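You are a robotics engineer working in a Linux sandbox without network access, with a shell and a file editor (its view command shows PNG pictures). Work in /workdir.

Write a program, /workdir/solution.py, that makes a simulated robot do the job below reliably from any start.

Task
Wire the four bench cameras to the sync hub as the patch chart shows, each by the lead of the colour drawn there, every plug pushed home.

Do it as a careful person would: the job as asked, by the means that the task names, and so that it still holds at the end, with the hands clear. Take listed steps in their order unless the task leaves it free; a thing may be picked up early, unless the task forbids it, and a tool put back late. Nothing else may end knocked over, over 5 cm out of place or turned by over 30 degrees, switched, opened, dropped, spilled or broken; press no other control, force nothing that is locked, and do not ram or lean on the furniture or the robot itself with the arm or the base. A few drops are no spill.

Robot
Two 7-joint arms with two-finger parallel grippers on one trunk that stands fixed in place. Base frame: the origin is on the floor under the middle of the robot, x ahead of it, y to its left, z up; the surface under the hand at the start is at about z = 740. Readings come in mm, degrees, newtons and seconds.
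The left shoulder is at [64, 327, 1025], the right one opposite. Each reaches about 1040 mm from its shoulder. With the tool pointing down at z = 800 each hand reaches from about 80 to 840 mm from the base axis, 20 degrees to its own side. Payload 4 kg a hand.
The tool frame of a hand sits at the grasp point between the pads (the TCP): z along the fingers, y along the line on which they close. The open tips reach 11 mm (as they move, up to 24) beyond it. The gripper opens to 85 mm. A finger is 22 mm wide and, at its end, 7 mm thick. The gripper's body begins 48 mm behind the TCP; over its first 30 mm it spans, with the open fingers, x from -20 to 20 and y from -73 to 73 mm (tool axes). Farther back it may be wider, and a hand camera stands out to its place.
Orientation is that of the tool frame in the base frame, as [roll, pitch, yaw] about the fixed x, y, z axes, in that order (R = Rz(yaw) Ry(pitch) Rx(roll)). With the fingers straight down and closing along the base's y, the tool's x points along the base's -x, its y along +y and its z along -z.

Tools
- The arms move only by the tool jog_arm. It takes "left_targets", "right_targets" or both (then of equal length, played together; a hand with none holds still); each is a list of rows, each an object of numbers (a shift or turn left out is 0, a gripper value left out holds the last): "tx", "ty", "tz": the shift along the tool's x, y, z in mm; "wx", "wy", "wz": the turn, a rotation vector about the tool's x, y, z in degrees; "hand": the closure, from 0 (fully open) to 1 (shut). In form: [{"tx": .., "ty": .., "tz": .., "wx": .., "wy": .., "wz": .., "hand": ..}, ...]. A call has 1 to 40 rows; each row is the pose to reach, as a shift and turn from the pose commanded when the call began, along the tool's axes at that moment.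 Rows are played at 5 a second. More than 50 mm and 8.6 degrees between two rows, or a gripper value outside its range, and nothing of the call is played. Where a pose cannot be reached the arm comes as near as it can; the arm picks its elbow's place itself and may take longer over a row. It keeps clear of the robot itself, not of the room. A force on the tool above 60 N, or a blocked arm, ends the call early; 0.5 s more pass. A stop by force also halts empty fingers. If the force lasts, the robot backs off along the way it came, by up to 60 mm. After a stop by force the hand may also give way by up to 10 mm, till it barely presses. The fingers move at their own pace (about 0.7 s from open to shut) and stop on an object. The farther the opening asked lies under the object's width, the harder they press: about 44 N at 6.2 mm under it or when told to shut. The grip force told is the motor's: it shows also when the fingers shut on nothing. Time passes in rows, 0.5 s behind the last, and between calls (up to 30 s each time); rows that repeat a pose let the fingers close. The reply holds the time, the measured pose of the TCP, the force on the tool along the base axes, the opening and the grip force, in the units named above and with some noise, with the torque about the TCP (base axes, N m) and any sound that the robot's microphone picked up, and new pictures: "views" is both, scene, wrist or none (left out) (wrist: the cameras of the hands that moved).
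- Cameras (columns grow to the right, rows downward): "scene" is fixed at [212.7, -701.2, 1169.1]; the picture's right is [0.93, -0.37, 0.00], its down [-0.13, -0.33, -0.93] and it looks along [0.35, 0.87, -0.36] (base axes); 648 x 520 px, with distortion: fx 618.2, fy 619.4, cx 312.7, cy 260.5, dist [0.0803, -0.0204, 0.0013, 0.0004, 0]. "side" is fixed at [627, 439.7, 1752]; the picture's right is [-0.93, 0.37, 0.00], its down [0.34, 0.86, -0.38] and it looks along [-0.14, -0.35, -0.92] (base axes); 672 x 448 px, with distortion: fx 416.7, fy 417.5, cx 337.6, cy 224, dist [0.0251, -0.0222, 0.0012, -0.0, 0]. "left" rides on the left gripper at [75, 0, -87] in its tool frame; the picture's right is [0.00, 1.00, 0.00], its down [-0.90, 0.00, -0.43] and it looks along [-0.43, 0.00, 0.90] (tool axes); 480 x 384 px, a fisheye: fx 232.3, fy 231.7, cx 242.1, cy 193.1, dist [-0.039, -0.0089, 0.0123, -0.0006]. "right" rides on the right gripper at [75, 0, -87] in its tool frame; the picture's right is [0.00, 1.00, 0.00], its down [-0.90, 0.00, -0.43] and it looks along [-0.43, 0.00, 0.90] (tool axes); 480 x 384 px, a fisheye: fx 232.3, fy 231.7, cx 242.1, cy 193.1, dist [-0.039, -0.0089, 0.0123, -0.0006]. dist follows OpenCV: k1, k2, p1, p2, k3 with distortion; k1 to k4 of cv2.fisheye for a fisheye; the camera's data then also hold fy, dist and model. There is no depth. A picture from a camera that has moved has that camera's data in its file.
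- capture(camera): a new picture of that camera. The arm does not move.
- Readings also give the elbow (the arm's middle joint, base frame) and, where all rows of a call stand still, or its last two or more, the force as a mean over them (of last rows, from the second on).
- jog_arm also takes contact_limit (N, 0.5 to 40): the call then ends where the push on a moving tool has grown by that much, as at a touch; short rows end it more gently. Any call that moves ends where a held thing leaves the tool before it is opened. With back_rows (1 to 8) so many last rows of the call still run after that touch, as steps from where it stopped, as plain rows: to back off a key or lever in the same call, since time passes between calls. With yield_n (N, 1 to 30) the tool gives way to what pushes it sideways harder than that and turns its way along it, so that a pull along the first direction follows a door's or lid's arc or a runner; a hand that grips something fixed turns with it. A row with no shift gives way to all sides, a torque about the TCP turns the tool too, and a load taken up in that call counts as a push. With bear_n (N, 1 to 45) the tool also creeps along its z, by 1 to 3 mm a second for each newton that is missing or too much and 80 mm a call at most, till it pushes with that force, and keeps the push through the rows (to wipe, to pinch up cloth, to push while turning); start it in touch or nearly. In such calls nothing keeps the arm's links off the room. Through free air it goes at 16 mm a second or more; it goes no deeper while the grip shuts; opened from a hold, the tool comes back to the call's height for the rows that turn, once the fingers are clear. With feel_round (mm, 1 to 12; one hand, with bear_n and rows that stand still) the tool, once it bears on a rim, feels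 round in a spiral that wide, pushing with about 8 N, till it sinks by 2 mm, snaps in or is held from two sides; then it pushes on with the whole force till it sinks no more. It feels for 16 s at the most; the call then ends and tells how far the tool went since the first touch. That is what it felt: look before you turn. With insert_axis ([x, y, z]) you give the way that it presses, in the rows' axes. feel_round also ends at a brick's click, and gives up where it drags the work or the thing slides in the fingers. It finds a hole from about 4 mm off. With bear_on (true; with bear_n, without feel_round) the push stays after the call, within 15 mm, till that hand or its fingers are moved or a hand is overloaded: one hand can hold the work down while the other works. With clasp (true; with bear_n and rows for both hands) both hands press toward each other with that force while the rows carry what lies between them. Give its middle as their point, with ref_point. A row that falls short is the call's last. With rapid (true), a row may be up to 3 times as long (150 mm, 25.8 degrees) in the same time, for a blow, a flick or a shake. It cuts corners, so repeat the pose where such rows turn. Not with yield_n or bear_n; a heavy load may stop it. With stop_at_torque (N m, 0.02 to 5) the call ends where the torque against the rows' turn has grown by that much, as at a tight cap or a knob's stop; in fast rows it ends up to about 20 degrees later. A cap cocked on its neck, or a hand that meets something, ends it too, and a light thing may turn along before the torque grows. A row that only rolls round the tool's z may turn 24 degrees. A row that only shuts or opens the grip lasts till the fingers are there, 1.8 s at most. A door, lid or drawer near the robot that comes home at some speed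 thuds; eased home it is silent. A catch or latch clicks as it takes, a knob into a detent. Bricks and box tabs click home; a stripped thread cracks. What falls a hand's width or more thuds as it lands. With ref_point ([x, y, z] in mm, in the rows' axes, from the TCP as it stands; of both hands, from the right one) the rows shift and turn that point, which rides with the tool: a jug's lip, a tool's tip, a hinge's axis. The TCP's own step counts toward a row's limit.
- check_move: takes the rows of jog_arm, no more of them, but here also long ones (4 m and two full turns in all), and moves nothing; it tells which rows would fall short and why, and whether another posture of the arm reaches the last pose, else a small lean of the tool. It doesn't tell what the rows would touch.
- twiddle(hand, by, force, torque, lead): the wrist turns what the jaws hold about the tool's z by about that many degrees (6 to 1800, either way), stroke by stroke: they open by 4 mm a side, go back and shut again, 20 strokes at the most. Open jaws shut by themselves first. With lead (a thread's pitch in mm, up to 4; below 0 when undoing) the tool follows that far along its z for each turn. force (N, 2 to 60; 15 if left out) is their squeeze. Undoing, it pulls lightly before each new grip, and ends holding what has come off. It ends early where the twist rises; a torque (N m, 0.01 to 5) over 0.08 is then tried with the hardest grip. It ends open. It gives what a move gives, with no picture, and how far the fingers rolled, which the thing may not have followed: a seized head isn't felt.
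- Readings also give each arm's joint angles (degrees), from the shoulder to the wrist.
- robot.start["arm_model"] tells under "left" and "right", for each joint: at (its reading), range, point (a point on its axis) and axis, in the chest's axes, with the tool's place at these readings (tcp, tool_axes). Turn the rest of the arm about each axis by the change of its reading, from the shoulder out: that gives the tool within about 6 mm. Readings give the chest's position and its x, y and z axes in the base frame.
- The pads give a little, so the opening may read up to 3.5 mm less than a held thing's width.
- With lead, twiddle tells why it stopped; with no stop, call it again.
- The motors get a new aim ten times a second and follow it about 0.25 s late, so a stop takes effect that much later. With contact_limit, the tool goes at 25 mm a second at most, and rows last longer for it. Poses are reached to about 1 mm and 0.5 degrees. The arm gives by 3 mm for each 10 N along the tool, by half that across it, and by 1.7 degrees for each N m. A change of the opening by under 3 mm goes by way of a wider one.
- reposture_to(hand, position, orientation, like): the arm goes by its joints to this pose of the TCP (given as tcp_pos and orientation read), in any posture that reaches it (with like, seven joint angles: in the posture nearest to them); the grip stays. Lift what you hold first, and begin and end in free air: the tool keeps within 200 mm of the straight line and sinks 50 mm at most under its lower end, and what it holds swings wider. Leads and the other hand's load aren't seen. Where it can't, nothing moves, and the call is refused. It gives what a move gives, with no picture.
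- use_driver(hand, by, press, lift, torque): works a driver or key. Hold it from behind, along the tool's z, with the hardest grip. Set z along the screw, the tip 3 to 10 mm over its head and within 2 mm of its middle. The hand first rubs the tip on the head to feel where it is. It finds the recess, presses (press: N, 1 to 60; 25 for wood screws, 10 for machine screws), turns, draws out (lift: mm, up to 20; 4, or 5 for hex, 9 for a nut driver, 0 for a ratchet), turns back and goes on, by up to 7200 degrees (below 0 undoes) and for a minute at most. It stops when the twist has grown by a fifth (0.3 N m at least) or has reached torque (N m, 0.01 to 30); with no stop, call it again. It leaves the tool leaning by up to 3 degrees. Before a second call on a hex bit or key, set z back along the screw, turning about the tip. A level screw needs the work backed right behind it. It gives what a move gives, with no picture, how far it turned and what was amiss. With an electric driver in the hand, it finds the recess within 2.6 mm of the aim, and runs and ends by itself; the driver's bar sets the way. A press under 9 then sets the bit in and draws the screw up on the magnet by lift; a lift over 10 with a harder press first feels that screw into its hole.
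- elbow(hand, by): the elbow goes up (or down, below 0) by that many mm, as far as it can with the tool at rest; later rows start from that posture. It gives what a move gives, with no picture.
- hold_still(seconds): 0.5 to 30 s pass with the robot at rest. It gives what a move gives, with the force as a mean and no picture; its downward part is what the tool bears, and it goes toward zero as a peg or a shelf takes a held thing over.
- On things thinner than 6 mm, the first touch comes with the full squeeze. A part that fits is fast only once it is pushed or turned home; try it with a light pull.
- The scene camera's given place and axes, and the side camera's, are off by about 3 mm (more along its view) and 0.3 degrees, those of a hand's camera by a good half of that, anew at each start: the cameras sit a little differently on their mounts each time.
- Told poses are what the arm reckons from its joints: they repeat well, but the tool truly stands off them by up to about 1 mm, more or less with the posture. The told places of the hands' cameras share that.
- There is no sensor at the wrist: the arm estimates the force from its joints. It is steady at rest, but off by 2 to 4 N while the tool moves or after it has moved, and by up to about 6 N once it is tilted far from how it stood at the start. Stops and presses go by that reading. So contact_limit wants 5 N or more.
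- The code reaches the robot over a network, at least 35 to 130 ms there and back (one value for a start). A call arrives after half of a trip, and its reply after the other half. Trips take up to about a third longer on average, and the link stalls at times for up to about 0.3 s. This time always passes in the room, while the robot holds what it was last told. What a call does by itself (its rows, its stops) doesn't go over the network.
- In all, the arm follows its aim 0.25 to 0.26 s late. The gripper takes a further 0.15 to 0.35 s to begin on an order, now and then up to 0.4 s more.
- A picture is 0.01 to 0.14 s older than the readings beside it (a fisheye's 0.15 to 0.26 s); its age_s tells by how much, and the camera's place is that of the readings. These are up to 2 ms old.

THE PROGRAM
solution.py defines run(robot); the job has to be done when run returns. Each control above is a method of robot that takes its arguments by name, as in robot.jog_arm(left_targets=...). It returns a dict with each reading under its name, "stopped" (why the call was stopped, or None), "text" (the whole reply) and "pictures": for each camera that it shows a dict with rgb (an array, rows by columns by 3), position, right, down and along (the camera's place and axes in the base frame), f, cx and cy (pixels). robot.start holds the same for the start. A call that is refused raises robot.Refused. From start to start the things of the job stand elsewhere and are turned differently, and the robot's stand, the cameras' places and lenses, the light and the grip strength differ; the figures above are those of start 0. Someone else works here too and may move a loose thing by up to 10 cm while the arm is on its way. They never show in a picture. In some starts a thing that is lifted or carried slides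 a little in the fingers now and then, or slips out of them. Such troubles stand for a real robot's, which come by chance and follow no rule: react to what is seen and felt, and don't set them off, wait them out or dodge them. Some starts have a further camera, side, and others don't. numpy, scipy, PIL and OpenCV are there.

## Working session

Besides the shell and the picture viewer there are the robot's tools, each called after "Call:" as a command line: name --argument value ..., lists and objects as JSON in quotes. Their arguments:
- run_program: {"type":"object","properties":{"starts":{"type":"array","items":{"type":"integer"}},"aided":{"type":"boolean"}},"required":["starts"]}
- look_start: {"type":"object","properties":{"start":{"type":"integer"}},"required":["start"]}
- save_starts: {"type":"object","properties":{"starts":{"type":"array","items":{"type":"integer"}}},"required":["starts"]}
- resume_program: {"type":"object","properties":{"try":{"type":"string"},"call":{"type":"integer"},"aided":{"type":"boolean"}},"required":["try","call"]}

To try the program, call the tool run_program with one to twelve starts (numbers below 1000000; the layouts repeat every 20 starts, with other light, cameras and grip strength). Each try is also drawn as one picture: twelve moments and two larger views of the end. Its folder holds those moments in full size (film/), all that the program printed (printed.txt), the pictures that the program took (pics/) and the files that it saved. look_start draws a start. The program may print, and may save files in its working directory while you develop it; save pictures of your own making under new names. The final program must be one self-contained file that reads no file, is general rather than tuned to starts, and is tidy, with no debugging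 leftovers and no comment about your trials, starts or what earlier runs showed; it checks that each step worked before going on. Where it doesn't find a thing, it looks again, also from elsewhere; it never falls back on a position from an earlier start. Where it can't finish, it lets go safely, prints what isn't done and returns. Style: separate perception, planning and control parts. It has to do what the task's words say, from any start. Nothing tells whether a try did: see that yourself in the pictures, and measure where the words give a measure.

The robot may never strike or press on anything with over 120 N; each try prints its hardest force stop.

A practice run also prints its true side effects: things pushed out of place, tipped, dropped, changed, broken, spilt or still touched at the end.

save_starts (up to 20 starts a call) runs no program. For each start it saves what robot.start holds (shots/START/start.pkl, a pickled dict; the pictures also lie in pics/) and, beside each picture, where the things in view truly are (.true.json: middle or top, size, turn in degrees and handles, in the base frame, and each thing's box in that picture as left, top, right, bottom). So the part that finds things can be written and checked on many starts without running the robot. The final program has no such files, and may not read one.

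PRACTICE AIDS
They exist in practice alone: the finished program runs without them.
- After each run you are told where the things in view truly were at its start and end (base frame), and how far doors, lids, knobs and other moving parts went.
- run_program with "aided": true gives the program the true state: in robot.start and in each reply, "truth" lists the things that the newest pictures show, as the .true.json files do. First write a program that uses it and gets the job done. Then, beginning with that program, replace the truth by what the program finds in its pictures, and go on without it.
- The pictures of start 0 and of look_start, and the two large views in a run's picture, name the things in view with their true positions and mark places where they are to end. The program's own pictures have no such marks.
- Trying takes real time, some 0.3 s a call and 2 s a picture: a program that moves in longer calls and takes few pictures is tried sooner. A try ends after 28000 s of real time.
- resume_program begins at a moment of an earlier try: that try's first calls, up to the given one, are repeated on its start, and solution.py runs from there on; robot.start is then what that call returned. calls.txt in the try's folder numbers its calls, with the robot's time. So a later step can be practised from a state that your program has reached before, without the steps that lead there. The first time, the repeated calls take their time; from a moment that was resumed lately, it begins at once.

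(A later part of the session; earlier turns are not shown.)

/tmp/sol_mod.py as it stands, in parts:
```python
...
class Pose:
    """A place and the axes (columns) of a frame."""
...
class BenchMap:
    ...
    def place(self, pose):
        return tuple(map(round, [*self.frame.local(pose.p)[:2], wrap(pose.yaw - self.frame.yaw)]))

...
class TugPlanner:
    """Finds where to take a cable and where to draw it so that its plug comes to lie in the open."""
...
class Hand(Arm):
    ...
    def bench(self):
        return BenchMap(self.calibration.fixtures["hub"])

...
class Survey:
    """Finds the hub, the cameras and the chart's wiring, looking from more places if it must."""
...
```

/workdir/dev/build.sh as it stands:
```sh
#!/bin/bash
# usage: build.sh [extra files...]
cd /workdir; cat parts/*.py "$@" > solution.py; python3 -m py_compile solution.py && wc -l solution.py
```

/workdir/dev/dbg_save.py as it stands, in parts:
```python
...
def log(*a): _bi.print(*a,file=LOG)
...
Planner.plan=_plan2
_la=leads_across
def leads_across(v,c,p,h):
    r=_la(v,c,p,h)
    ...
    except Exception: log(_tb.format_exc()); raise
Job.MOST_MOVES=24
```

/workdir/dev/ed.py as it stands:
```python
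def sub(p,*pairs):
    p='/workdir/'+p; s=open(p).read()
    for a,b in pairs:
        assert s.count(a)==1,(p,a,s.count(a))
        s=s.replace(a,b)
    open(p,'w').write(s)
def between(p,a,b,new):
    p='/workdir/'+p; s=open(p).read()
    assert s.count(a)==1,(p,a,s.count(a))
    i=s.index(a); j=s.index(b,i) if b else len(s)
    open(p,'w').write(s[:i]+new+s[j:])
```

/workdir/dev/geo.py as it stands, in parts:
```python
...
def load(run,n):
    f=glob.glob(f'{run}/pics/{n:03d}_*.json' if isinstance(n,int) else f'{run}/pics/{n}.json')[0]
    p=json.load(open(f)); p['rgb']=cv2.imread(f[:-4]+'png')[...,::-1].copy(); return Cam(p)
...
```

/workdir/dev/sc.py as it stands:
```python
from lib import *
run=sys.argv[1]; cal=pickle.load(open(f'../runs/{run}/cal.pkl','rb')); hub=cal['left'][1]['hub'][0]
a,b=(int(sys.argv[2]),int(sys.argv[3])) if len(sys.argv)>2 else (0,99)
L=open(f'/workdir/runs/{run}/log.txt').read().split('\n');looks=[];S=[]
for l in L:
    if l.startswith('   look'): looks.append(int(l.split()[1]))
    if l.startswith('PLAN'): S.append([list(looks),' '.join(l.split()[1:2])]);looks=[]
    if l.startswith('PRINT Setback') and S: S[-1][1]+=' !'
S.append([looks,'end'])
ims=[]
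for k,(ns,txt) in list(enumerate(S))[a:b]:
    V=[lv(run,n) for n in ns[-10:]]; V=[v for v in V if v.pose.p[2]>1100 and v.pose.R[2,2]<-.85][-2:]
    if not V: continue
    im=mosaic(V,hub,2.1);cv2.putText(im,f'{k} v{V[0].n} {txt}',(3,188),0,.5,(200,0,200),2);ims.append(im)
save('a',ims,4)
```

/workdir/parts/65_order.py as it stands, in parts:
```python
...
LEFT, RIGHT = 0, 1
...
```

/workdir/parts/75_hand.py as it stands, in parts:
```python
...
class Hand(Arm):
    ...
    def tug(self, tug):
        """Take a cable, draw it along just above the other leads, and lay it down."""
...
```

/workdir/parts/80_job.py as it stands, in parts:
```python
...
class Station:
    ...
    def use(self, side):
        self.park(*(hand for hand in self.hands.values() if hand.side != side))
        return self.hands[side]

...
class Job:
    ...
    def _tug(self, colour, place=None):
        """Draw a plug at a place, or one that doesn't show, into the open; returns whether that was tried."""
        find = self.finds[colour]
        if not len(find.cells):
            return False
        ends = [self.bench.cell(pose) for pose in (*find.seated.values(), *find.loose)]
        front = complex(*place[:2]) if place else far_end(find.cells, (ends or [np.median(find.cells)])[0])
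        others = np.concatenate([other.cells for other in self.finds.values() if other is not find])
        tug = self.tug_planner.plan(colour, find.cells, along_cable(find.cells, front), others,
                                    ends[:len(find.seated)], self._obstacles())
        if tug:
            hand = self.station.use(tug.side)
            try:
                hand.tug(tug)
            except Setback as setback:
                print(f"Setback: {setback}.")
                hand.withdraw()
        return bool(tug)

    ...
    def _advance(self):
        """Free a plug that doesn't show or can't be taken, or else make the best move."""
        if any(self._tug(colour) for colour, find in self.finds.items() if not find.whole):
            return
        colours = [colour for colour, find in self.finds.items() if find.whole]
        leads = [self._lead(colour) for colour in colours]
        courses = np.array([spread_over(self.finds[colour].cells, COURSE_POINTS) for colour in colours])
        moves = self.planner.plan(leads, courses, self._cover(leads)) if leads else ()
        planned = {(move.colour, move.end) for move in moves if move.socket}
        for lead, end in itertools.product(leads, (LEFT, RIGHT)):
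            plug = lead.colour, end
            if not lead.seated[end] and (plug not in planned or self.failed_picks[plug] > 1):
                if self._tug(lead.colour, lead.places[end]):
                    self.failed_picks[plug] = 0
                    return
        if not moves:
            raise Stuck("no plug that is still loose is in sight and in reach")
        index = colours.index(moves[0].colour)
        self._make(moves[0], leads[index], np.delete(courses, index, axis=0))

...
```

View /workdir/view/a.png

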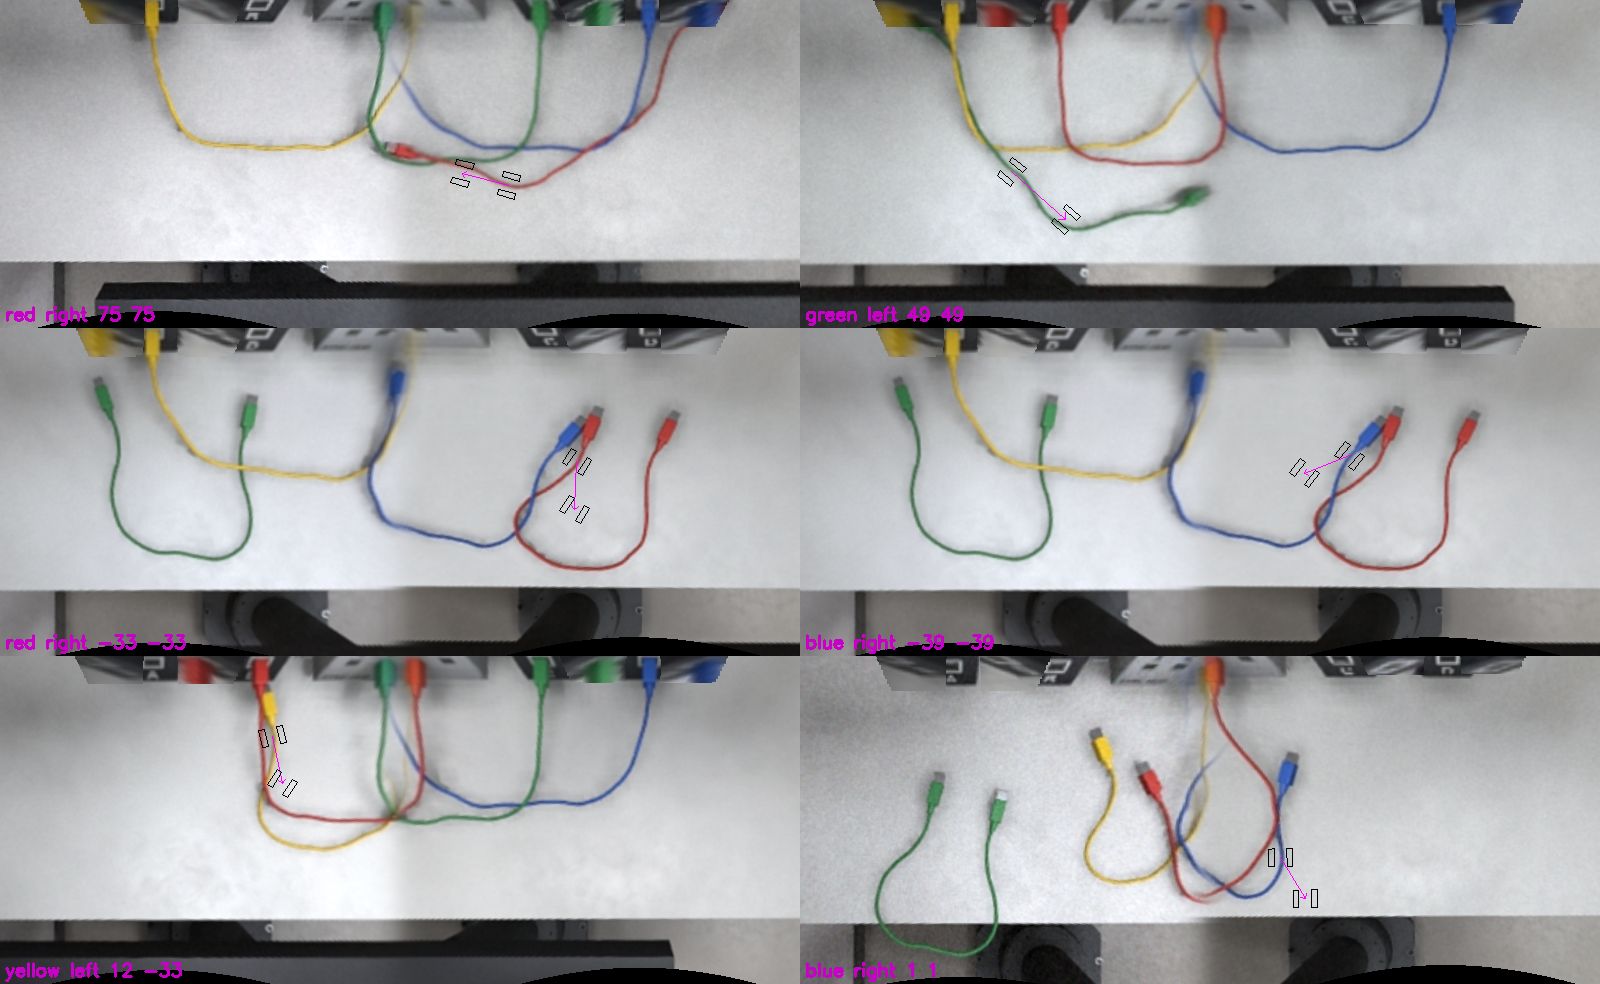

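```bash
cd /workdir/dev && python3 - <<'E'
from ed import *
sub('dev/dbg_save.py',("_la=leads_across\n","""_tp=TugPlanner.plan
def _tp2(self,colour,*a):
    r=_tp(self,colour,*a); log('TUG',colour,r and (r.side,self.bench.place(r.start),self.bench.place(r.goal))); return r
TugPlanner.plan=_tp2
_la=leads_across
"""),("Job.MOST_MOVES=24","Job.MOST_MOVES=30"))
E
cat > mkresume.py <<'E'
import sys,pickle,base64
run=sys.argv[1]; s=int(run.split('start')[1])%20
st=pickle.load(open(f'/workdir/shots/{s}/start.pkl','rb'))
cal=pickle.load(open(f'/workdir/runs/{run}/cal.pkl','rb'))
blob=base64.b64encode(pickle.dumps((cal,{k:st[k] for k in ('arm_model','chest position','chest axes')}))).decode()
open('/tmp/resume_part.py','w').write(f'''
import base64 as _b64
_cal,_st=_pk.loads(_b64.b64decode("{blob}"))
def _sr3(self):
    for k,h in self.station.hands.items():
        h.calibration.mount=_cal[k][0]; h.calibration.fixtures={{n:Pose(*p) for n,p in _cal[k][1].items()}}
    self.station.hub=self.station.hands['left'].calibration.fixtures['hub']
    _pk.dump(_cal,open('cal.pkl','wb'))
    return {{'A':('yellow',3),'B':('red',5),'C':('green',2),'D':('blue',4)}}
Survey.run=_sr3
_run3=run
def run(robot):
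    for k,v in _st.items(): robot.start.setdefault(k,v)
    _run3(robot)
''')
E
python3 mkresume.py 011_start4 && ./build.sh dev/dbg_save.py /tmp/resume_part.py; tail -3 ../runs/011_start4/calls.txt | cut -c1-200; tail -2 ../runs/011_start5/calls.txt | cut -c1-200
```

```text
1936 solution.py
293 419.1 s jog_arm
294 419.2 s capture
295 422.1 s jog_arm
221 333.0 s capture
222 335.8 s jog_arm
```

Call:
resume_program --try "011_start4" --call 295 --aided true

```text
start 4: the program ran to its end; ended at 650 s after 154 calls; force stops 0; side effects: none; picture: runs/012_start4/film.png
truly, at the start (base frame, mm): yellow patch lead middle [292.0, 196.0, 744.0]; yellow plug middle [410.0, 249.0, 746.0], turned -84.0 degrees; yellow plug middle [419.0, 169.0, 746.0], turned -84.0 degrees; red patch lead middle [332.0, -233.0, 743.0]; red plug middle [459.0, -211.0, 746.0], turned -98.0 degrees; red plug middle [448.0, -290.0, 746.0], turned -98.0 degrees; green patch lead middle [273.0, 305.0, 744.0]; green plug middle [381.0, 380.0, 746.0], turned -76.0 degrees; green plug middle [401.0, 297.0, 747.0], turned -73.0 degrees; blue patch lead middle [271.0, -26.0, 743.0]; blue plug middle [380.0, 43.0, 746.0], turned -75.0 degrees; blue plug middle [400.0, -34.0, 746.0], turned -75.0 degrees; patch chart middle [763.0, -2.0, 918.0], turned -75.0 degrees
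truly, at the end (base frame, mm): yellow patch lead middle [389.0, 246.0, 757.0]; yellow plug middle [496.0, 390.0, 782.0], turned -89.0 degrees; yellow plug middle [497.0, 97.0, 782.0], turned -90.0 degrees; red patch lead middle [381.0, 140.0, 759.0]; red plug middle [497.0, 270.0, 782.0], turned -90.0 degrees; red plug middle [496.0, 29.0, 782.0], turned -90.0 degrees; green patch lead middle [380.0, 11.0, 757.0]; green plug middle [496.0, 130.0, 781.0], turned -88.0 degrees; green plug middle [496.0, -110.0, 782.0], turned -90.0 degrees; blue patch lead middle [389.0, -84.0, 757.0]; blue plug middle [496.0, 62.0, 782.0], turned -89.0 degrees; blue plug middle [496.0, -230.0, 782.0], turned -90.0 degrees
Setback: there is no room for the hand at the red plug.
Setback: there is no room for the hand at the red plug.
Setback: the red plug isn't where it was.
Setback: the red plug lies under another lead.
All four cameras are wired as the chart shows.
```

```bash
cd /workdir && grep -E "^(PLAN|PRINT|SCENE|TUG)|pop|thud" runs/012_start4/log.txt | cut -c1-170; cd dev; python3 - <<'E'
from ed import *
sub('dev/sc.py',("if l.startswith('PLAN'): S.append([list(looks),' '.join(l.split()[1:2])]);looks=[]","if l.startswith('TUG') and not looks and S: S[-1][1]='TUG '+l.split()[1]\n    elif l.startswith(('PLAN','TUG')): S.append([list(looks),' '.join(l.split()[(l[0]=='P'):2])]);looks=[]"))
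E
python3 sc.py 012_start4
```

```text
TUG red ('right', (-202, -142, 80), (-191, -82, 80))
SCENE y:*|* r:-127,53,67|8,-355,-53 g:*|* b:*|* cover ['rL<y1.0', 'rL<g0.3']
PLAN rRr>5 rLl>B 5.8
PRINT Setback: there is no room for the hand at the red plug.
SCENE y:*|* r:-125,54,70|8,-355,-53 g:*|* b:*|* cover ['rL<y1.0', 'rL<g0.3', 'rR<b0.0']
PLAN rRr(5,0)>5 rLl>B 6.0
PRINT Setback: there is no room for the hand at the red plug.
TUG red ('right', (-184, -161, -71), (-204, -105, -71))
SCENE y:*|* r:-124,52,59|-19,-247,-17 g:*|* b:*|* cover ['rL<y1.0']
PLAN rRr>5 rLl>B 6.0
TUG red ('right', (-76, -228, -8), (-136, -220, -8))
SCENE y:*|* r:-123,53,60|-76,-228,-11 g:*|* b:*|* cover ['rL<y1.0']
PLAN rRr>5 rLl>B 6.0
SCENE y:*|* r:-121,53,46|* g:*|* b:*|* cover ['rL<y1.0']
PLAN rLl>B 4.3
PRINT Setback: the red plug isn't where it was.
SCENE y:*|* r:-121,54,46|* g:*|* b:*|* cover ['rL<y1.0']
PLAN rLl(5,0)>B 4.5
PRINT Setback: the red plug lies under another lead.
SCENE y:*|* r:-121,53,46|* g:*|* b:*|* cover ['rL<y1.0']
PLAN rLl>B 4.7
TUG red ('right', (-215, -22, 26), (-296, -60, 26))
SCENE y:*|* r:-216,45,58|* g:*|* b:*|* cover []
PLAN rLl>B 1.8
PRINT All four cameras are wired as the chart shows.
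```

View /workdir/view/a.png

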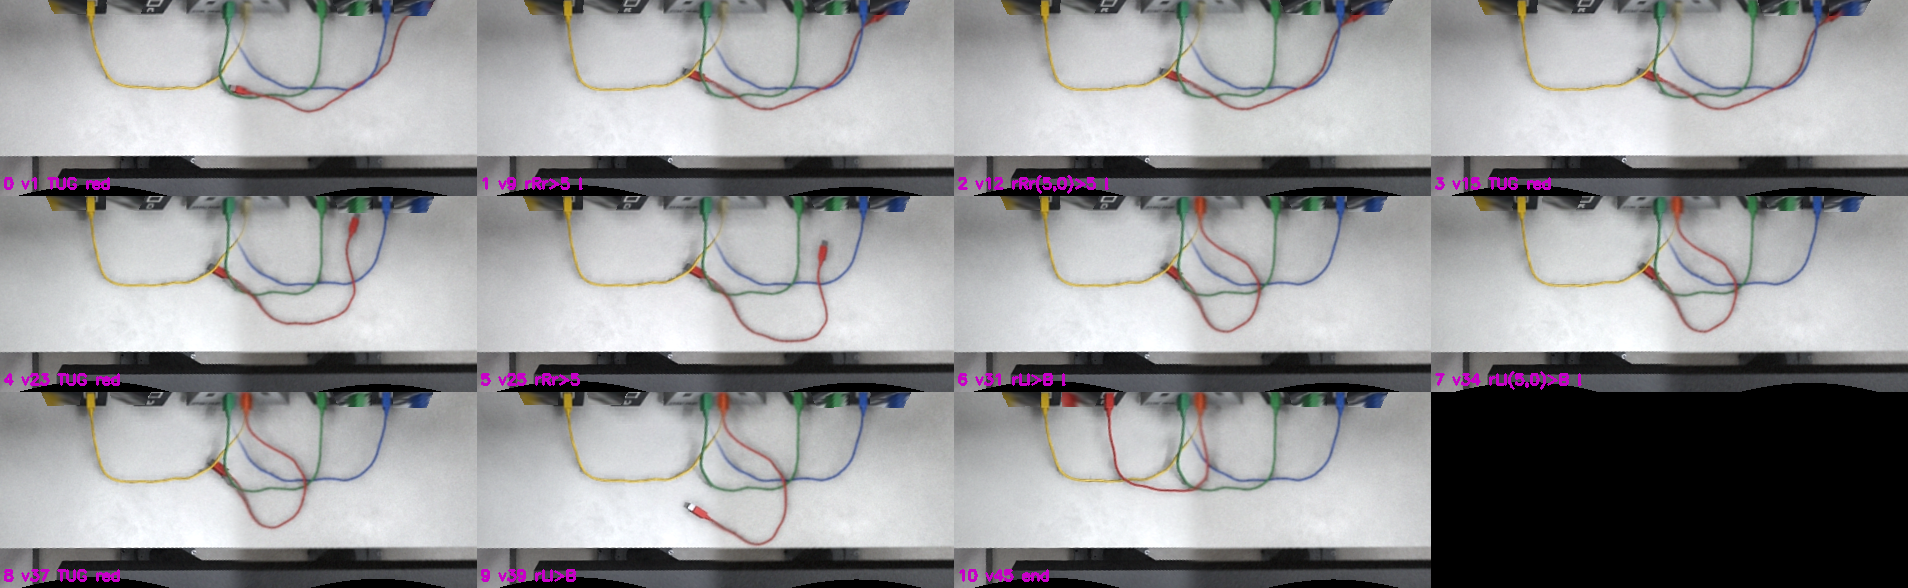

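```bash
cd /workdir/dev && python3 - <<'E'
from ed import *
sub('parts/80_job.py',
("""        if tug:
            hand = self.station.use(tug.side)
""","""        if tug:
            self.failed_picks[colour, LEFT] = self.failed_picks[colour, RIGHT] = 0
            hand = self.station.use(tug.side)
"""),
("""            if not lead.seated[end] and (plug not in planned or self.failed_picks[plug] > 1):
                if self._tug(lead.colour, lead.places[end]):
                    self.failed_picks[plug] = 0
                    return
""","""            hindered = not lead.seated[end] and (plug not in planned or self.failed_picks[plug] > 1)
            if hindered and self._tug(lead.colour, lead.places[end]):
                return
"""))
E
./build.sh dev/dbg_save.py
```

```text
1922 solution.py
```

Call:
run_program --starts '[21,24,25,26,27,28,29,30,31,32,33,34]'

```text
start 21: the program ran to its end; ended at 594 s after 415 calls; force stops 0; side effects: none; picture: runs/013_start21/film.png
truly, at the start (base frame, mm): yellow patch lead middle [377.0, 61.0, 744.0]; yellow plug middle [476.0, 146.0, 746.0], turned -67.0 degrees; yellow plug middle [505.0, 73.0, 747.0], turned -70.0 degrees; red patch lead middle [374.0, -117.0, 744.0]; red plug middle [505.0, -123.0, 746.0], turned -110.0 degrees; red plug middle [474.0, -197.0, 746.0], turned -112.0 degrees; green patch lead middle [377.0, 412.0, 743.0]; green plug middle [500.0, 453.0, 746.0], turned -90.0 degrees; green plug middle [500.0, 373.0, 746.0], turned -90.0 degrees; blue patch lead middle [378.0, -4.0, 745.0]; blue plug middle [513.0, 15.0, 746.0], turned -99.0 degrees; blue plug middle [486.0, -68.0, 747.0], turned -102.0 degrees; patch chart middle [827.0, 162.0, 918.0], turned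 -86.0 degrees
truly, at the end (base frame, mm): yellow patch lead middle [441.0, 234.0, 755.0]; yellow plug middle [547.0, 390.0, 782.0], turned -90.0 degrees; yellow plug middle [546.0, 97.0, 781.0], turned -92.0 degrees; red patch lead middle [423.0, 97.0, 757.0]; red plug middle [533.0, 180.0, 749.0], turned -97.0 degrees; red plug middle [546.0, 29.0, 782.0], turned -90.0 degrees; green patch lead middle [433.0, 33.0, 759.0]; green plug middle [545.0, 130.0, 781.0], turned -87.0 degrees; green plug middle [545.0, -109.0, 782.0], turned -94.0 degrees; blue patch lead middle [415.0, -84.0, 751.0]; blue plug middle [424.0, 144.0, 748.0], turned 0.0 degrees; blue plug middle [546.0, -230.0, 782.0], turned -91.0 degrees
Setback: there is no room for the hand at the blue plug.
Setback: something is in the way of the left hand's fingers.
Setback: something is in the way of the left hand's fingers.
Setback: there is no room for the hand at the red plug.
Setback: there is no room for the hand at the red plug.
Setback: the red plug isn't where it was.
Setback: something is in the way of the left hand's fingers.
Setback: the red plug isn't where it was.
Setback: something is in the way of the left hand's fingers.
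Setback: the red plug isn't where it was.
Setback: something is in the way of the left hand's fingers.
Setback: the red plug isn't where it was.
Setback: the fingers shut at 17.6 mm, not on the red plug's sides.
Setback: the red plug isn't where it was.
Setback: the fingers shut at 18.3 mm, not on the red plug's sides.
Setback: the fingers shut at 18.8 mm, not on the red plug's sides.
Setback: the red plug doesn't go into its socket.
Setback: there is no room for the hand at the red plug.
Setback: there is no room for the hand at the red plug.
Setback: the fingers shut at 0.0 mm, not on the red cable.
Giving up: too many moves have failed.
Not done: the red lead to camera B, the blue lead to port 4.

start 24: the program ran to its end; ended at 753 s after 484 calls; force stops 0; side effects: none; picture: runs/013_start24/film.png
truly, at the start (base frame, mm): yellow patch lead middle [292.0, 196.0, 744.0]; yellow plug middle [410.0, 249.0, 746.0], turned -84.0 degrees; yellow plug middle [419.0, 169.0, 746.0], turned -84.0 degrees; red patch lead middle [332.0, -233.0, 743.0]; red plug middle [459.0, -211.0, 746.0], turned -98.0 degrees; red plug middle [448.0, -290.0, 746.0], turned -98.0 degrees; green patch lead middle [273.0, 305.0, 744.0]; green plug middle [381.0, 380.0, 746.0], turned -76.0 degrees; green plug middle [401.0, 297.0, 747.0], turned -73.0 degrees; blue patch lead middle [271.0, -26.0, 743.0]; blue plug middle [380.0, 43.0, 746.0], turned -75.0 degrees; blue plug middle [400.0, -34.0, 746.0], turned -75.0 degrees; patch chart middle [763.0, -2.0, 918.0], turned -75.0 degrees
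truly, at the end (base frame, mm): yellow patch lead middle [393.0, 230.0, 762.0]; yellow plug middle [497.0, 390.0, 782.0], turned -89.0 degrees; yellow plug middle [496.0, 97.0, 782.0], turned -90.0 degrees; red patch lead middle [387.0, 155.0, 760.0]; red plug middle [497.0, 270.0, 782.0], turned -90.0 degrees; red plug middle [496.0, 29.0, 782.0], turned -90.0 degrees; green patch lead middle [366.0, 138.0, 761.0]; green plug middle [496.0, 131.0, 782.0], turned -92.0 degrees; green plug middle [284.0, 105.0, 751.0], turned 158.0 degrees; blue patch lead middle [390.0, -83.0, 757.0]; blue plug middle [497.0, 63.0, 782.0], turned -90.0 degrees; blue plug middle [496.0, -230.0, 782.0], turned -90.0 degrees; patch chart middle [763.0, -2.0, 918.0], turned -75.0 degrees
Setback: the fingers shut at 13.1 mm, not on the green plug's sides.
Setback: the fingers shut at 13.1 mm, not on the green plug's sides.
Setback: the fingers shut at 13.1 mm, not on the green plug's sides.
Setback: the fingers shut at 12.7 mm, not on the green plug's sides.
Setback: the green plug lies under another lead.
Setback: the fingers shut at 12.7 mm, not on the green plug's sides.
Setback: the fingers shut at 13.1 mm, not on the green plug's sides.
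Setback: the fingers shut at 13.1 mm, not on the green plug's sides.
Setback: the right hand fell short of its goal.
Setback: the fingers shut at 19.6 mm, not on the green plug's sides.
Setback: the fingers shut at 19.9 mm, not on the green plug's sides.
Setback: the fingers shut at 18.4 mm, not on the green plug's sides.
Setback: the fingers shut at 19.2 mm, not on the green plug's sides.
Setback: the fingers shut at 19.6 mm, not on the green plug's sides.
Setback: the fingers shut at 19.6 mm, not on the green plug's sides.
Giving up: too many moves have failed.
Not done: the green lead to camera C.

start 25: the program ran to its end; ended at 342 s after 235 calls; force stops 0; side effects: none; picture: runs/013_start25/film.png
truly, at the start (base frame, mm): yellow patch lead middle [320.0, -71.0, 743.0]; yellow plug middle [418.0, 14.0, 746.0], turned -67.0 degrees; yellow plug middle [449.0, -60.0, 746.0], turned -67.0 degrees; red patch lead middle [271.0, -323.0, 743.0]; red plug middle [400.0, -323.0, 746.0], turned -106.0 degrees; red plug middle [376.0, -399.0, 746.0], turned -109.0 degrees; green patch lead middle [319.0, 221.0, 743.0]; green plug middle [434.0, 281.0, 746.0], turned -80.0 degrees; green plug middle [448.0, 202.0, 746.0], turned -80.0 degrees; blue patch lead middle [306.0, -166.0, 744.0]; blue plug middle [409.0, -112.0, 747.0], turned -86.0 degrees; blue plug middle [449.0, -198.0, 746.0], turned -89.0 degrees; patch chart middle [747.0, -43.0, 918.0], turned -88.0 degrees
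truly, at the end (base frame, mm): yellow patch lead middle [389.0, 95.0, 758.0]; yellow plug middle [497.0, 240.0, 782.0], turned -90.0 degrees; yellow plug middle [496.0, -53.0, 782.0], turned -90.0 degrees; red patch lead middle [381.0, -1.0, 758.0]; red plug middle [497.0, 120.0, 782.0], turned -90.0 degrees; red plug middle [496.0, -121.0, 782.0], turned -90.0 degrees; green patch lead middle [382.0, -149.0, 757.0]; green plug middle [496.0, -20.0, 782.0], turned -88.0 degrees; green plug middle [496.0, -260.0, 782.0], turned -90.0 degrees; blue patch lead middle [388.0, -231.0, 760.0]; blue plug middle [496.0, -87.0, 782.0], turned -90.0 degrees; blue plug middle [496.0, -380.0, 782.0], turned -90.0 degrees
All four cameras are wired as the chart shows.

start 26: the program ran to its end; ended at 399 s after 270 calls; force stops 0; side effects: none; picture: runs/013_start26/film.png
truly, at the start (base frame, mm): yellow patch lead middle [384.0, 15.0, 743.0]; yellow plug middle [478.0, 104.0, 746.0], turned -65.0 degrees; yellow plug middle [512.0, 31.0, 746.0], turned -65.0 degrees; red patch lead middle [303.0, -239.0, 744.0]; red plug middle [427.0, -242.0, 747.0], turned -114.0 degrees; red plug middle [406.0, -338.0, 746.0], turned -118.0 degrees; green patch lead middle [311.0, 288.0, 743.0]; green plug middle [429.0, 341.0, 746.0], turned -84.0 degrees; green plug middle [438.0, 261.0, 746.0], turned -84.0 degrees; blue patch lead middle [304.0, -117.0, 744.0]; blue plug middle [401.0, -24.0, 747.0], turned -62.0 degrees; blue plug middle [428.0, -100.0, 746.0], turned -64.0 degrees; patch chart middle [775.0, 73.0, 918.0], turned -90.0 degrees
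truly, at the end (base frame, mm): yellow patch lead middle [438.0, 139.0, 759.0]; yellow plug middle [547.0, 290.0, 782.0], turned -90.0 degrees; yellow plug middle [546.0, -3.0, 782.0], turned -90.0 degrees; red patch lead middle [431.0, 55.0, 757.0]; red plug middle [547.0, 170.0, 782.0], turned -90.0 degrees; red plug middle [546.0, -71.0, 782.0], turned -90.0 degrees; green patch lead middle [430.0, -90.0, 759.0]; green plug middle [547.0, 31.0, 782.0], turned -90.0 degrees; green plug middle [547.0, -210.0, 782.0], turned -90.0 degrees; blue patch lead middle [440.0, -184.0, 756.0]; blue plug middle [546.0, -38.0, 782.0], turned -89.0 degrees; blue plug middle [546.0, -330.0, 782.0], turned -90.0 degrees; patch chart middle [775.0, 73.0, 918.0], turned -90.0 degrees
Setback: something is in the way of the right hand's fingers.
Setback: something is in the way of the right hand's fingers.
All four cameras are wired as the chart shows.

start 27: the program ran to its end; ended at 565 s after 382 calls; force stops 0; side effects: none; picture: runs/013_start27/film.png
truly, at the start (base frame, mm): yellow patch lead middle [316.0, 31.0, 743.0]; yellow plug middle [433.0, 85.0, 746.0], turned -83.0 degrees; yellow plug middle [443.0, 6.0, 746.0], turned -83.0 degrees; red patch lead middle [360.0, -405.0, 743.0]; red plug middle [462.0, -325.0, 746.0], turned -70.0 degrees; red plug middle [489.0, -400.0, 746.0], turned -70.0 degrees; green patch lead middle [366.0, 182.0, 743.0]; green plug middle [489.0, 222.0, 746.0], turned -90.0 degrees; green plug middle [489.0, 142.0, 746.0], turned -90.0 degrees; blue patch lead middle [364.0, -188.0, 743.0]; blue plug middle [478.0, -126.0, 746.0], turned -79.0 degrees; blue plug middle [493.0, -204.0, 746.0], turned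 -79.0 degrees; patch chart middle [783.0, -93.0, 918.0], turned -90.0 degrees
truly, at the end (base frame, mm): yellow patch lead middle [399.0, 82.0, 750.0]; yellow plug middle [491.0, 219.0, 746.0], turned -58.0 degrees; yellow plug middle [546.0, -3.0, 782.0], turned -91.0 degrees; red patch lead middle [367.0, -110.0, 751.0]; red plug middle [342.0, 17.0, 746.0], turned -22.0 degrees; red plug middle [546.0, -71.0, 782.0], turned -90.0 degrees; green patch lead middle [430.0, -87.0, 761.0]; green plug middle [546.0, 30.0, 782.0], turned -90.0 degrees; green plug middle [546.0, -210.0, 783.0], turned -90.0 degrees; blue patch lead middle [440.0, -180.0, 755.0]; blue plug middle [546.0, -38.0, 782.0], turned -90.0 degrees; blue plug middle [546.0, -330.0, 781.0], turned -91.0 degrees; patch chart middle [783.0, -93.0, 918.0], turned -90.0 degrees
Setback: the red plug slipped out of the fingers.
Setback: the red plug slipped out of the fingers.
Setback: there is no room for the hand at the green plug.
Setback: there is no room for the hand at the green plug.
Setback: there is no room for the hand at the green plug.
Setback: there is no room for the hand at the green plug.
Setback: there is no room for the hand at the green plug.
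Setback: there is no room for the hand at the green plug.
Setback: there is no room for the hand at the green plug.
Setback: there is no room for the hand at the green plug.
Setback: there is no room for the hand at the green plug.
Setback: there is no room for the hand at the green plug.
Setback: the red plug lies under another lead.
Setback: the red plug lies under another lead.
Giving up: too many moves have failed.
Not done: the yellow lead to camera A, the red lead to camera B.

start 28: the program ran to its end; ended at 396 s after 267 calls; force stops 0; side effects: none; picture: runs/013_start28/film.png
truly, at the start (base frame, mm): yellow patch lead middle [428.0, 35.0, 743.0]; yellow plug middle [553.0, 67.0, 746.0], turned -94.0 degrees; yellow plug middle [548.0, -13.0, 746.0], turned -94.0 degrees; red patch lead middle [462.0, -436.0, 743.0]; red plug middle [542.0, -335.0, 746.0], turned -57.0 degrees; red plug middle [587.0, -402.0, 746.0], turned -57.0 degrees; green patch lead middle [364.0, 312.0, 743.0]; green plug middle [487.0, 272.0, 746.0], turned -126.0 degrees; green plug middle [440.0, 207.0, 746.0], turned -126.0 degrees; blue patch lead middle [430.0, -138.0, 743.0]; blue plug middle [534.0, -61.0, 746.0], turned -71.0 degrees; blue plug middle [560.0, -137.0, 746.0], turned -71.0 degrees
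truly, at the end (base frame, mm): yellow patch lead middle [488.0, 140.0, 759.0]; yellow plug middle [597.0, 290.0, 782.0], turned -90.0 degrees; yellow plug middle [596.0, -3.0, 782.0], turned -90.0 degrees; red patch lead middle [482.0, 55.0, 757.0]; red plug middle [596.0, 170.0, 782.0], turned -90.0 degrees; red plug middle [596.0, -71.0, 782.0], turned -90.0 degrees; green patch lead middle [481.0, -89.0, 758.0]; green plug middle [597.0, 31.0, 782.0], turned -90.0 degrees; green plug middle [596.0, -210.0, 782.0], turned -90.0 degrees; blue patch lead middle [491.0, -187.0, 754.0]; blue plug middle [596.0, -37.0, 781.0], turned -90.0 degrees; blue plug middle [596.0, -330.0, 782.0], turned -90.0 degrees
Setback: there is no room for the hand at the red plug.
Setback: there is no room for the hand at the red plug.
All four cameras are wired as the chart shows.

start 29: the program ran to its end; ended at 481 s after 336 calls; force stops 0; side effects: none; picture: runs/013_start29/film.png
truly, at the start (base frame, mm): yellow patch lead middle [460.0, 105.0, 743.0]; yellow plug middle [589.0, 110.0, 746.0], turned -106.0 degrees; yellow plug middle [567.0, 33.0, 746.0], turned -106.0 degrees; red patch lead middle [486.0, -136.0, 744.0]; red plug middle [613.0, -155.0, 746.0], turned -115.0 degrees; red plug middle [580.0, -227.0, 746.0], turned -116.0 degrees; green patch lead middle [537.0, 317.0, 743.0]; green plug middle [655.0, 371.0, 746.0], turned -83.0 degrees; green plug middle [664.0, 292.0, 746.0], turned -83.0 degrees; blue patch lead middle [486.0, -96.0, 744.0]; blue plug middle [602.0, -31.0, 746.0], turned -79.0 degrees; blue plug middle [613.0, -112.0, 747.0], turned -78.0 degrees
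truly, at the end (base frame, mm): yellow patch lead middle [588.0, 190.0, 759.0]; yellow plug middle [697.0, 340.0, 781.0], turned -90.0 degrees; yellow plug middle [696.0, 47.0, 782.0], turned -90.0 degrees; red patch lead middle [582.0, 104.0, 756.0]; red plug middle [696.0, 219.0, 781.0], turned -89.0 degrees; red plug middle [696.0, -21.0, 782.0], turned -90.0 degrees; green patch lead middle [581.0, -39.0, 758.0]; green plug middle [696.0, 80.0, 782.0], turned -90.0 degrees; green plug middle [696.0, -160.0, 782.0], turned -90.0 degrees; blue patch lead middle [589.0, -134.0, 758.0]; blue plug middle [696.0, 12.0, 782.0], turned -90.0 degrees; blue plug middle [696.0, -280.0, 782.0], turned -90.0 degrees; patch chart middle [941.0, -26.0, 918.0], turned -92.0 degrees
Setback: the fingers shut at 19.7 mm, not on the blue plug's sides.
Setback: the fingers shut at 19.7 mm, not on the blue plug's sides.
Setback: the fingers shut at 19.2 mm, not on the blue plug's sides.
Setback: the fingers shut at 19.2 mm, not on the blue plug's sides.
Setback: the fingers shut at 19.7 mm, not on the blue plug's sides.
Setback: the fingers shut at 19.9 mm, not on the blue plug's sides.
Setback: the fingers shut at 0.0 mm, not on the blue cable.
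Setback: the fingers shut at 19.7 mm, not on the blue plug's sides.
All four cameras are wired as the chart shows.

start 30: the program ran to its end; ended at 330 s after 235 calls; force stops 0; side effects: none; picture: runs/013_start30/film.png
truly, at the start (base frame, mm): yellow patch lead middle [480.0, 181.0, 743.0]; yellow plug middle [605.0, 213.0, 746.0], turned -93.0 degrees; yellow plug middle [601.0, 133.0, 746.0], turned -94.0 degrees; red patch lead middle [439.0, -289.0, 743.0]; red plug middle [559.0, -240.0, 746.0], turned -86.0 degrees; red plug middle [565.0, -320.0, 746.0], turned -86.0 degrees; green patch lead middle [377.0, 322.0, 741.0]; green plug middle [504.0, 347.0, 746.0], turned -97.0 degrees; green plug middle [495.0, 268.0, 746.0], turned -97.0 degrees; blue patch lead middle [404.0, 45.0, 743.0]; blue plug middle [527.0, 17.0, 746.0], turned -121.0 degrees; blue plug middle [495.0, -51.0, 746.0], turned -120.0 degrees
truly, at the end (base frame, mm): yellow patch lead middle [539.0, 193.0, 756.0]; yellow plug middle [647.0, 340.0, 782.0], turned -90.0 degrees; yellow plug middle [646.0, 47.0, 782.0], turned -90.0 degrees; red patch lead middle [531.0, 100.0, 759.0]; red plug middle [647.0, 220.0, 782.0], turned -90.0 degrees; red plug middle [646.0, -21.0, 782.0], turned -90.0 degrees; green patch lead middle [536.0, -65.0, 759.0]; green plug middle [647.0, 81.0, 782.0], turned -90.0 degrees; green plug middle [646.0, -161.0, 782.0], turned -87.0 degrees; blue patch lead middle [539.0, -123.0, 758.0]; blue plug middle [646.0, 12.0, 782.0], turned -90.0 degrees; blue plug middle [646.0, -280.0, 781.0], turned -90.0 degrees; patch chart middle [900.0, 111.0, 918.0], turned -92.0 degrees
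All four cameras are wired as the chart shows.

start 31: the program ran to its end; ended at 349 s after 255 calls; force stops 0; side effects: none; picture: runs/013_start31/film.png
truly, at the start (base frame, mm): yellow patch lead middle [493.0, 144.0, 743.0]; yellow plug middle [619.0, 174.0, 746.0], turned -94.0 degrees; yellow plug middle [613.0, 94.0, 746.0], turned -94.0 degrees; red patch lead middle [518.0, -278.0, 743.0]; red plug middle [622.0, -201.0, 746.0], turned -71.0 degrees; red plug middle [647.0, -277.0, 746.0], turned -71.0 degrees; green patch lead middle [440.0, 377.0, 742.0]; green plug middle [566.0, 345.0, 746.0], turned -122.0 degrees; green plug middle [523.0, 277.0, 746.0], turned -122.0 degrees; blue patch lead middle [543.0, -99.0, 743.0]; blue plug middle [644.0, -18.0, 746.0], turned -69.0 degrees; blue plug middle [672.0, -92.0, 746.0], turned -69.0 degrees
truly, at the end (base frame, mm): yellow patch lead middle [588.0, 190.0, 759.0]; yellow plug middle [697.0, 340.0, 782.0], turned -90.0 degrees; yellow plug middle [697.0, 47.0, 782.0], turned -90.0 degrees; red patch lead middle [582.0, 106.0, 757.0]; red plug middle [697.0, 220.0, 782.0], turned -90.0 degrees; red plug middle [696.0, -21.0, 782.0], turned -90.0 degrees; green patch lead middle [581.0, -40.0, 759.0]; green plug middle [697.0, 80.0, 782.0], turned -90.0 degrees; green plug middle [696.0, -160.0, 782.0], turned -90.0 degrees; blue patch lead middle [590.0, -134.0, 756.0]; blue plug middle [697.0, 12.0, 782.0], turned -90.0 degrees; blue plug middle [696.0, -280.0, 782.0], turned -90.0 degrees
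All four cameras are wired as the chart shows.

start 32: the program ran to its end; ended at 845 s after 592 calls; force stops 0; side effects: none; picture: runs/013_start32/film.png
truly, at the start (base frame, mm): yellow patch lead middle [420.0, 1.0, 743.0]; yellow plug middle [516.0, 84.0, 746.0], turned -68.0 degrees; yellow plug middle [552.0, 10.0, 746.0], turned -67.0 degrees; red patch lead middle [454.0, -188.0, 744.0]; red plug middle [584.0, -186.0, 746.0], turned -108.0 degrees; red plug middle [559.0, -261.0, 746.0], turned -108.0 degrees; green patch lead middle [375.0, 275.0, 741.0]; green plug middle [491.0, 332.0, 746.0], turned -82.0 degrees; green plug middle [503.0, 253.0, 746.0], turned -82.0 degrees; blue patch lead middle [427.0, -98.0, 745.0]; blue plug middle [549.0, -48.0, 747.0], turned -83.0 degrees; blue plug middle [551.0, -128.0, 747.0], turned -84.0 degrees
truly, at the end (base frame, mm): yellow patch lead middle [556.0, 148.0, 766.0]; yellow plug middle [643.0, 336.0, 782.0], turned -80.0 degrees; yellow plug middle [645.0, 46.0, 782.0], turned -86.0 degrees; red patch lead middle [509.0, -23.0, 760.0]; red plug middle [614.0, 57.0, 749.0], turned -82.0 degrees; red plug middle [646.0, -21.0, 782.0], turned -90.0 degrees; green patch lead middle [522.0, -42.0, 765.0]; green plug middle [562.0, -8.0, 752.0], turned 156.0 degrees; green plug middle [646.0, -160.0, 782.0], turned -92.0 degrees; blue patch lead middle [481.0, -19.0, 764.0]; blue plug middle [646.0, 13.0, 782.0], turned -91.0 degrees; blue plug middle [372.0, -10.0, 667.0], turned 163.0 degrees
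Setback: the fingers shut at 18.4 mm, not on the red plug's sides.
Setback: the fingers shut at 18.4 mm, not on the red plug's sides.
Setback: there is no room for the hand at the blue plug.
Setback: there is no room for the hand at the blue plug.
Setback: the blue plug isn't where it was.
Setback: something is in the way of the right hand's fingers.
Setback: the fingers shut at 16.3 mm, not on the blue plug's sides.
Setback: the fingers shut at 16.3 mm, not on the blue plug's sides.
Setback: the fingers shut at 0.0 mm, not on the blue cable.
Setback: the fingers shut at 16.0 mm, not on the blue plug's sides.
Setback: the fingers shut at 16.3 mm, not on the blue plug's sides.
Setback: the fingers shut at 13.3 mm, not on the green plug's sides.
Setback: the fingers shut at 13.3 mm, not on the green plug's sides.
Setback: the fingers shut at 0.0 mm, not on the green cable.
Setback: the fingers shut at 13.3 mm, not on the green plug's sides.
Setback: the fingers shut at 13.3 mm, not on the green plug's sides.
Giving up: too many moves have failed.
Not done: the red lead to camera B, the green lead to port 2, the blue lead to camera D.

start 33: the program ran to its end; ended at 423 s after 309 calls; force stops 0; side effects: none; picture: runs/013_start33/film.png
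truly, at the start (base frame, mm): yellow patch lead middle [433.0, 78.0, 743.0]; yellow plug middle [528.0, 166.0, 746.0], turned -65.0 degrees; yellow plug middle [562.0, 93.0, 746.0], turned -65.0 degrees; red patch lead middle [477.0, -175.0, 743.0]; red plug middle [591.0, -113.0, 746.0], turned -80.0 degrees; red plug middle [605.0, -192.0, 746.0], turned -80.0 degrees; green patch lead middle [437.0, 379.0, 743.0]; green plug middle [565.0, 357.0, 746.0], turned -118.0 degrees; green plug middle [528.0, 286.0, 746.0], turned -118.0 degrees; blue patch lead middle [475.0, 57.0, 746.0]; blue plug middle [609.0, 39.0, 746.0], turned -115.0 degrees; blue plug middle [574.0, -33.0, 746.0], turned -115.0 degrees
truly, at the end (base frame, mm): yellow patch lead middle [542.0, 225.0, 756.0]; yellow plug middle [646.0, 388.0, 782.0], turned -86.0 degrees; yellow plug middle [646.0, 97.0, 782.0], turned -90.0 degrees; red patch lead middle [531.0, 134.0, 759.0]; red plug middle [647.0, 270.0, 781.0], turned -90.0 degrees; red plug middle [646.0, 29.0, 782.0], turned -90.0 degrees; green patch lead middle [530.0, 9.0, 758.0]; green plug middle [646.0, 130.0, 782.0], turned -90.0 degrees; green plug middle [646.0, -110.0, 782.0], turned -90.0 degrees; blue patch lead middle [535.0, -76.0, 760.0]; blue plug middle [646.0, 63.0, 782.0], turned -89.0 degrees; blue plug middle [646.0, -229.0, 782.0], turned -93.0 degrees; patch chart middle [894.0, -33.0, 918.0], turned -82.0 degrees
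Setback: the blue plug slipped out of the fingers.
All four cameras are wired as the chart shows.

start 34: the program ran to its end; ended at 319 s after 225 calls; force stops 0; side effects: none; picture: runs/013_start34/film.png
truly, at the start (base frame, mm): yellow patch lead middle [317.0, 52.0, 744.0]; yellow plug middle [428.0, 116.0, 746.0], turned -79.0 degrees; yellow plug middle [449.0, 34.0, 746.0], turned -81.0 degrees; red patch lead middle [315.0, -360.0, 743.0]; red plug middle [412.0, -287.0, 746.0], turned -72.0 degrees; red plug middle [454.0, -363.0, 746.0], turned -79.0 degrees; green patch lead middle [294.0, 198.0, 743.0]; green plug middle [415.0, 252.0, 746.0], turned -83.0 degrees; green plug middle [418.0, 174.0, 746.0], turned -84.0 degrees; blue patch lead middle [328.0, -176.0, 743.0]; blue plug middle [446.0, -126.0, 746.0], turned -84.0 degrees; blue plug middle [453.0, -205.0, 746.0], turned -89.0 degrees; patch chart middle [776.0, 27.0, 918.0], turned -95.0 degrees
truly, at the end (base frame, mm): yellow patch lead middle [389.0, 94.0, 758.0]; yellow plug middle [497.0, 240.0, 782.0], turned -90.0 degrees; yellow plug middle [496.0, -53.0, 782.0], turned -91.0 degrees; red patch lead middle [381.0, -1.0, 758.0]; red plug middle [496.0, 119.0, 781.0], turned -89.0 degrees; red plug middle [496.0, -121.0, 782.0], turned -90.0 degrees; green patch lead middle [382.0, -148.0, 756.0]; green plug middle [496.0, -20.0, 782.0], turned -90.0 degrees; green plug middle [496.0, -260.0, 782.0], turned -90.0 degrees; blue patch lead middle [388.0, -230.0, 759.0]; blue plug middle [496.0, -87.0, 782.0], turned -90.0 degrees; blue plug middle [496.0, -380.0, 782.0], turned -90.0 degrees
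All four cameras are wired as the chart shows.
```

```bash
cd /workdir && cat > dev/sum.sh <<'E'
#!/bin/bash
# compact step list: scene -> first move, setbacks
awk '/^SCENE/{s=$0; sub(/^SCENE /,"",s); gsub(/cover |\x27/,"",s); gsub(/\*\|\*/,"**",s)} /^PLAN/{print n++, s, "=>", $2} /^TUG/{print "    ",$0} /^PRINT/{sub(/^PRINT (Setback: )?/,""); print "     !",$0} /pop/{print "     pop"} /thud/{print "     thud"}' /workdir/runs/$1/log.txt | cut -c1-190
E
chmod +x dev/sum.sh; dev/sum.sh 013_start21 | head -40; cd dev; python3 sc.py 013_start21 0 20
```

```text
0 y:-72,69,20|-42,-6,18 r:-40,-208,-19|-71,-282,-21 g:-48,372,1|-47,292,0 b:-32,-67,-6|-58,-152,-12 [] => bRr>D
1 y:-72,71,33|-47,-12,37 r:-41,-208,-19|-71,-282,-21 g:-48,372,1|-47,292,0 b:-32,-50,28|* [] => yRl>3
2 y:-72,71,32|* r:-41,-208,-19|-71,-282,-21 g:-48,372,1|-47,292,0 b:-13,-30,33|* [] => bLl>4
     ! there is no room for the hand at the blue plug.
3 y:-73,70,26|* r:-40,-208,-20|-71,-282,-21 g:-48,372,2|-47,292,0 b:-12,-30,33|* [] => gRl>(-150,0,-45)
4 y:-73,70,26|* r:-41,-208,-19|-71,-282,-21 g:-69,340,44|-152,-3,-52 b:-12,-30,33|* [] => gLl>2
5 y:-72,71,32|* r:-40,-208,-19|-71,-282,-21 g:*|-136,11,-28 b:-12,-30,33|* [gR<y0.2] => yLl>A
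     ! something is in the way of the left hand's fingers.
6 y:-71,68,30|* r:-41,-208,-20|-71,-282,-21 g:*|-134,7,-31 b:-13,-30,33|* [yL<g0.0] => yLl(5,0)>A
     ! something is in the way of the left hand's fingers.
7 y:-72,70,33|* r:-40,-208,-19|-71,-282,-21 g:*|-135,7,-31 b:-13,-30,33|* [yL<g0.1] => yLl>A
     TUG yellow ('right', (-237, -6, -81), (-227, -65, -81))
8 y:-99,67,50|* r:-40,-208,-20|-71,-282,-21 g:*|-149,-57,-52 b:-11,-19,49|* [yL<g0.7] => gRr>C
9 y:-98,67,47|* r:-40,-208,-20|-71,-282,-21 g:** b:-10,-19,49|* [] => yLl>A
10 y:** r:-40,-208,-20|-71,-282,-21 g:** b:-135,66,94|* [bL<y0.3] => rLr>(-230,0,45)
     ! there is no room for the hand at the red plug.
11 y:** r:-40,-208,-20|-71,-282,-21 g:** b:-135,67,94|* [bL<y0.4] => rLr(5,0)>(-190,64,45)
     ! there is no room for the hand at the red plug.
12 y:** r:-40,-208,-20|-71,-282,-21 g:** b:-135,67,94|* [bL<y0.5] => rLr>(-190,64,45)
     TUG red ('right', (-139, -142, -60), (-184, -64, -60))
13 y:** r:-91,-144,-32|-78,-285,-44 g:** b:-135,67,95|* [bL<y0.2] => rLr(-5,0)>(-190,64,45)
14 y:** r:-122,27,53|-76,-282,-30 g:** b:-133,68,92|* [rL<b0.6, bL<y0.1] => rRr>5
15 y:** r:-116,23,54|* g:** b:-134,66,93|* [bL<y0.2] => rLl>B
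     ! the red plug isn't where it was.
16 y:** r:-116,23,55|* g:** b:-134,66,94|* [bL<y0.2] => rLl(5,0)>B
     ! something is in the way of the left hand's fingers.
17 y:** r:-113,22,52|* g:** b:-134,69,92|* [bL<y0.2] => rLl>B
     TUG red None
     ! the red plug isn't where it was.
18 y:** r:-114,22,52|* g:** b:-134,69,92|* [bL<y0.1] => rLl(5,0)>B
     TUG red None
     ! something is in the way of the left hand's fingers.
19 y:** r:-112,23,51|* g:** b:-136,70,92|* [bL<y0.2] => rLl>B
     TUG red None
     ! the red plug isn't where it was.
20 y:** r:-112,24,52|* g:** b:-136,70,93|* [bL<y0.2] => rLl(5,0)>B
     TUG red None
     ! something is in the way of the left hand's fingers.
21 y:** r:-107,27,47|* g:** b:-137,71,93|* [rL<b0.0, bL<y0.3] => rLl>B
     TUG red None
```

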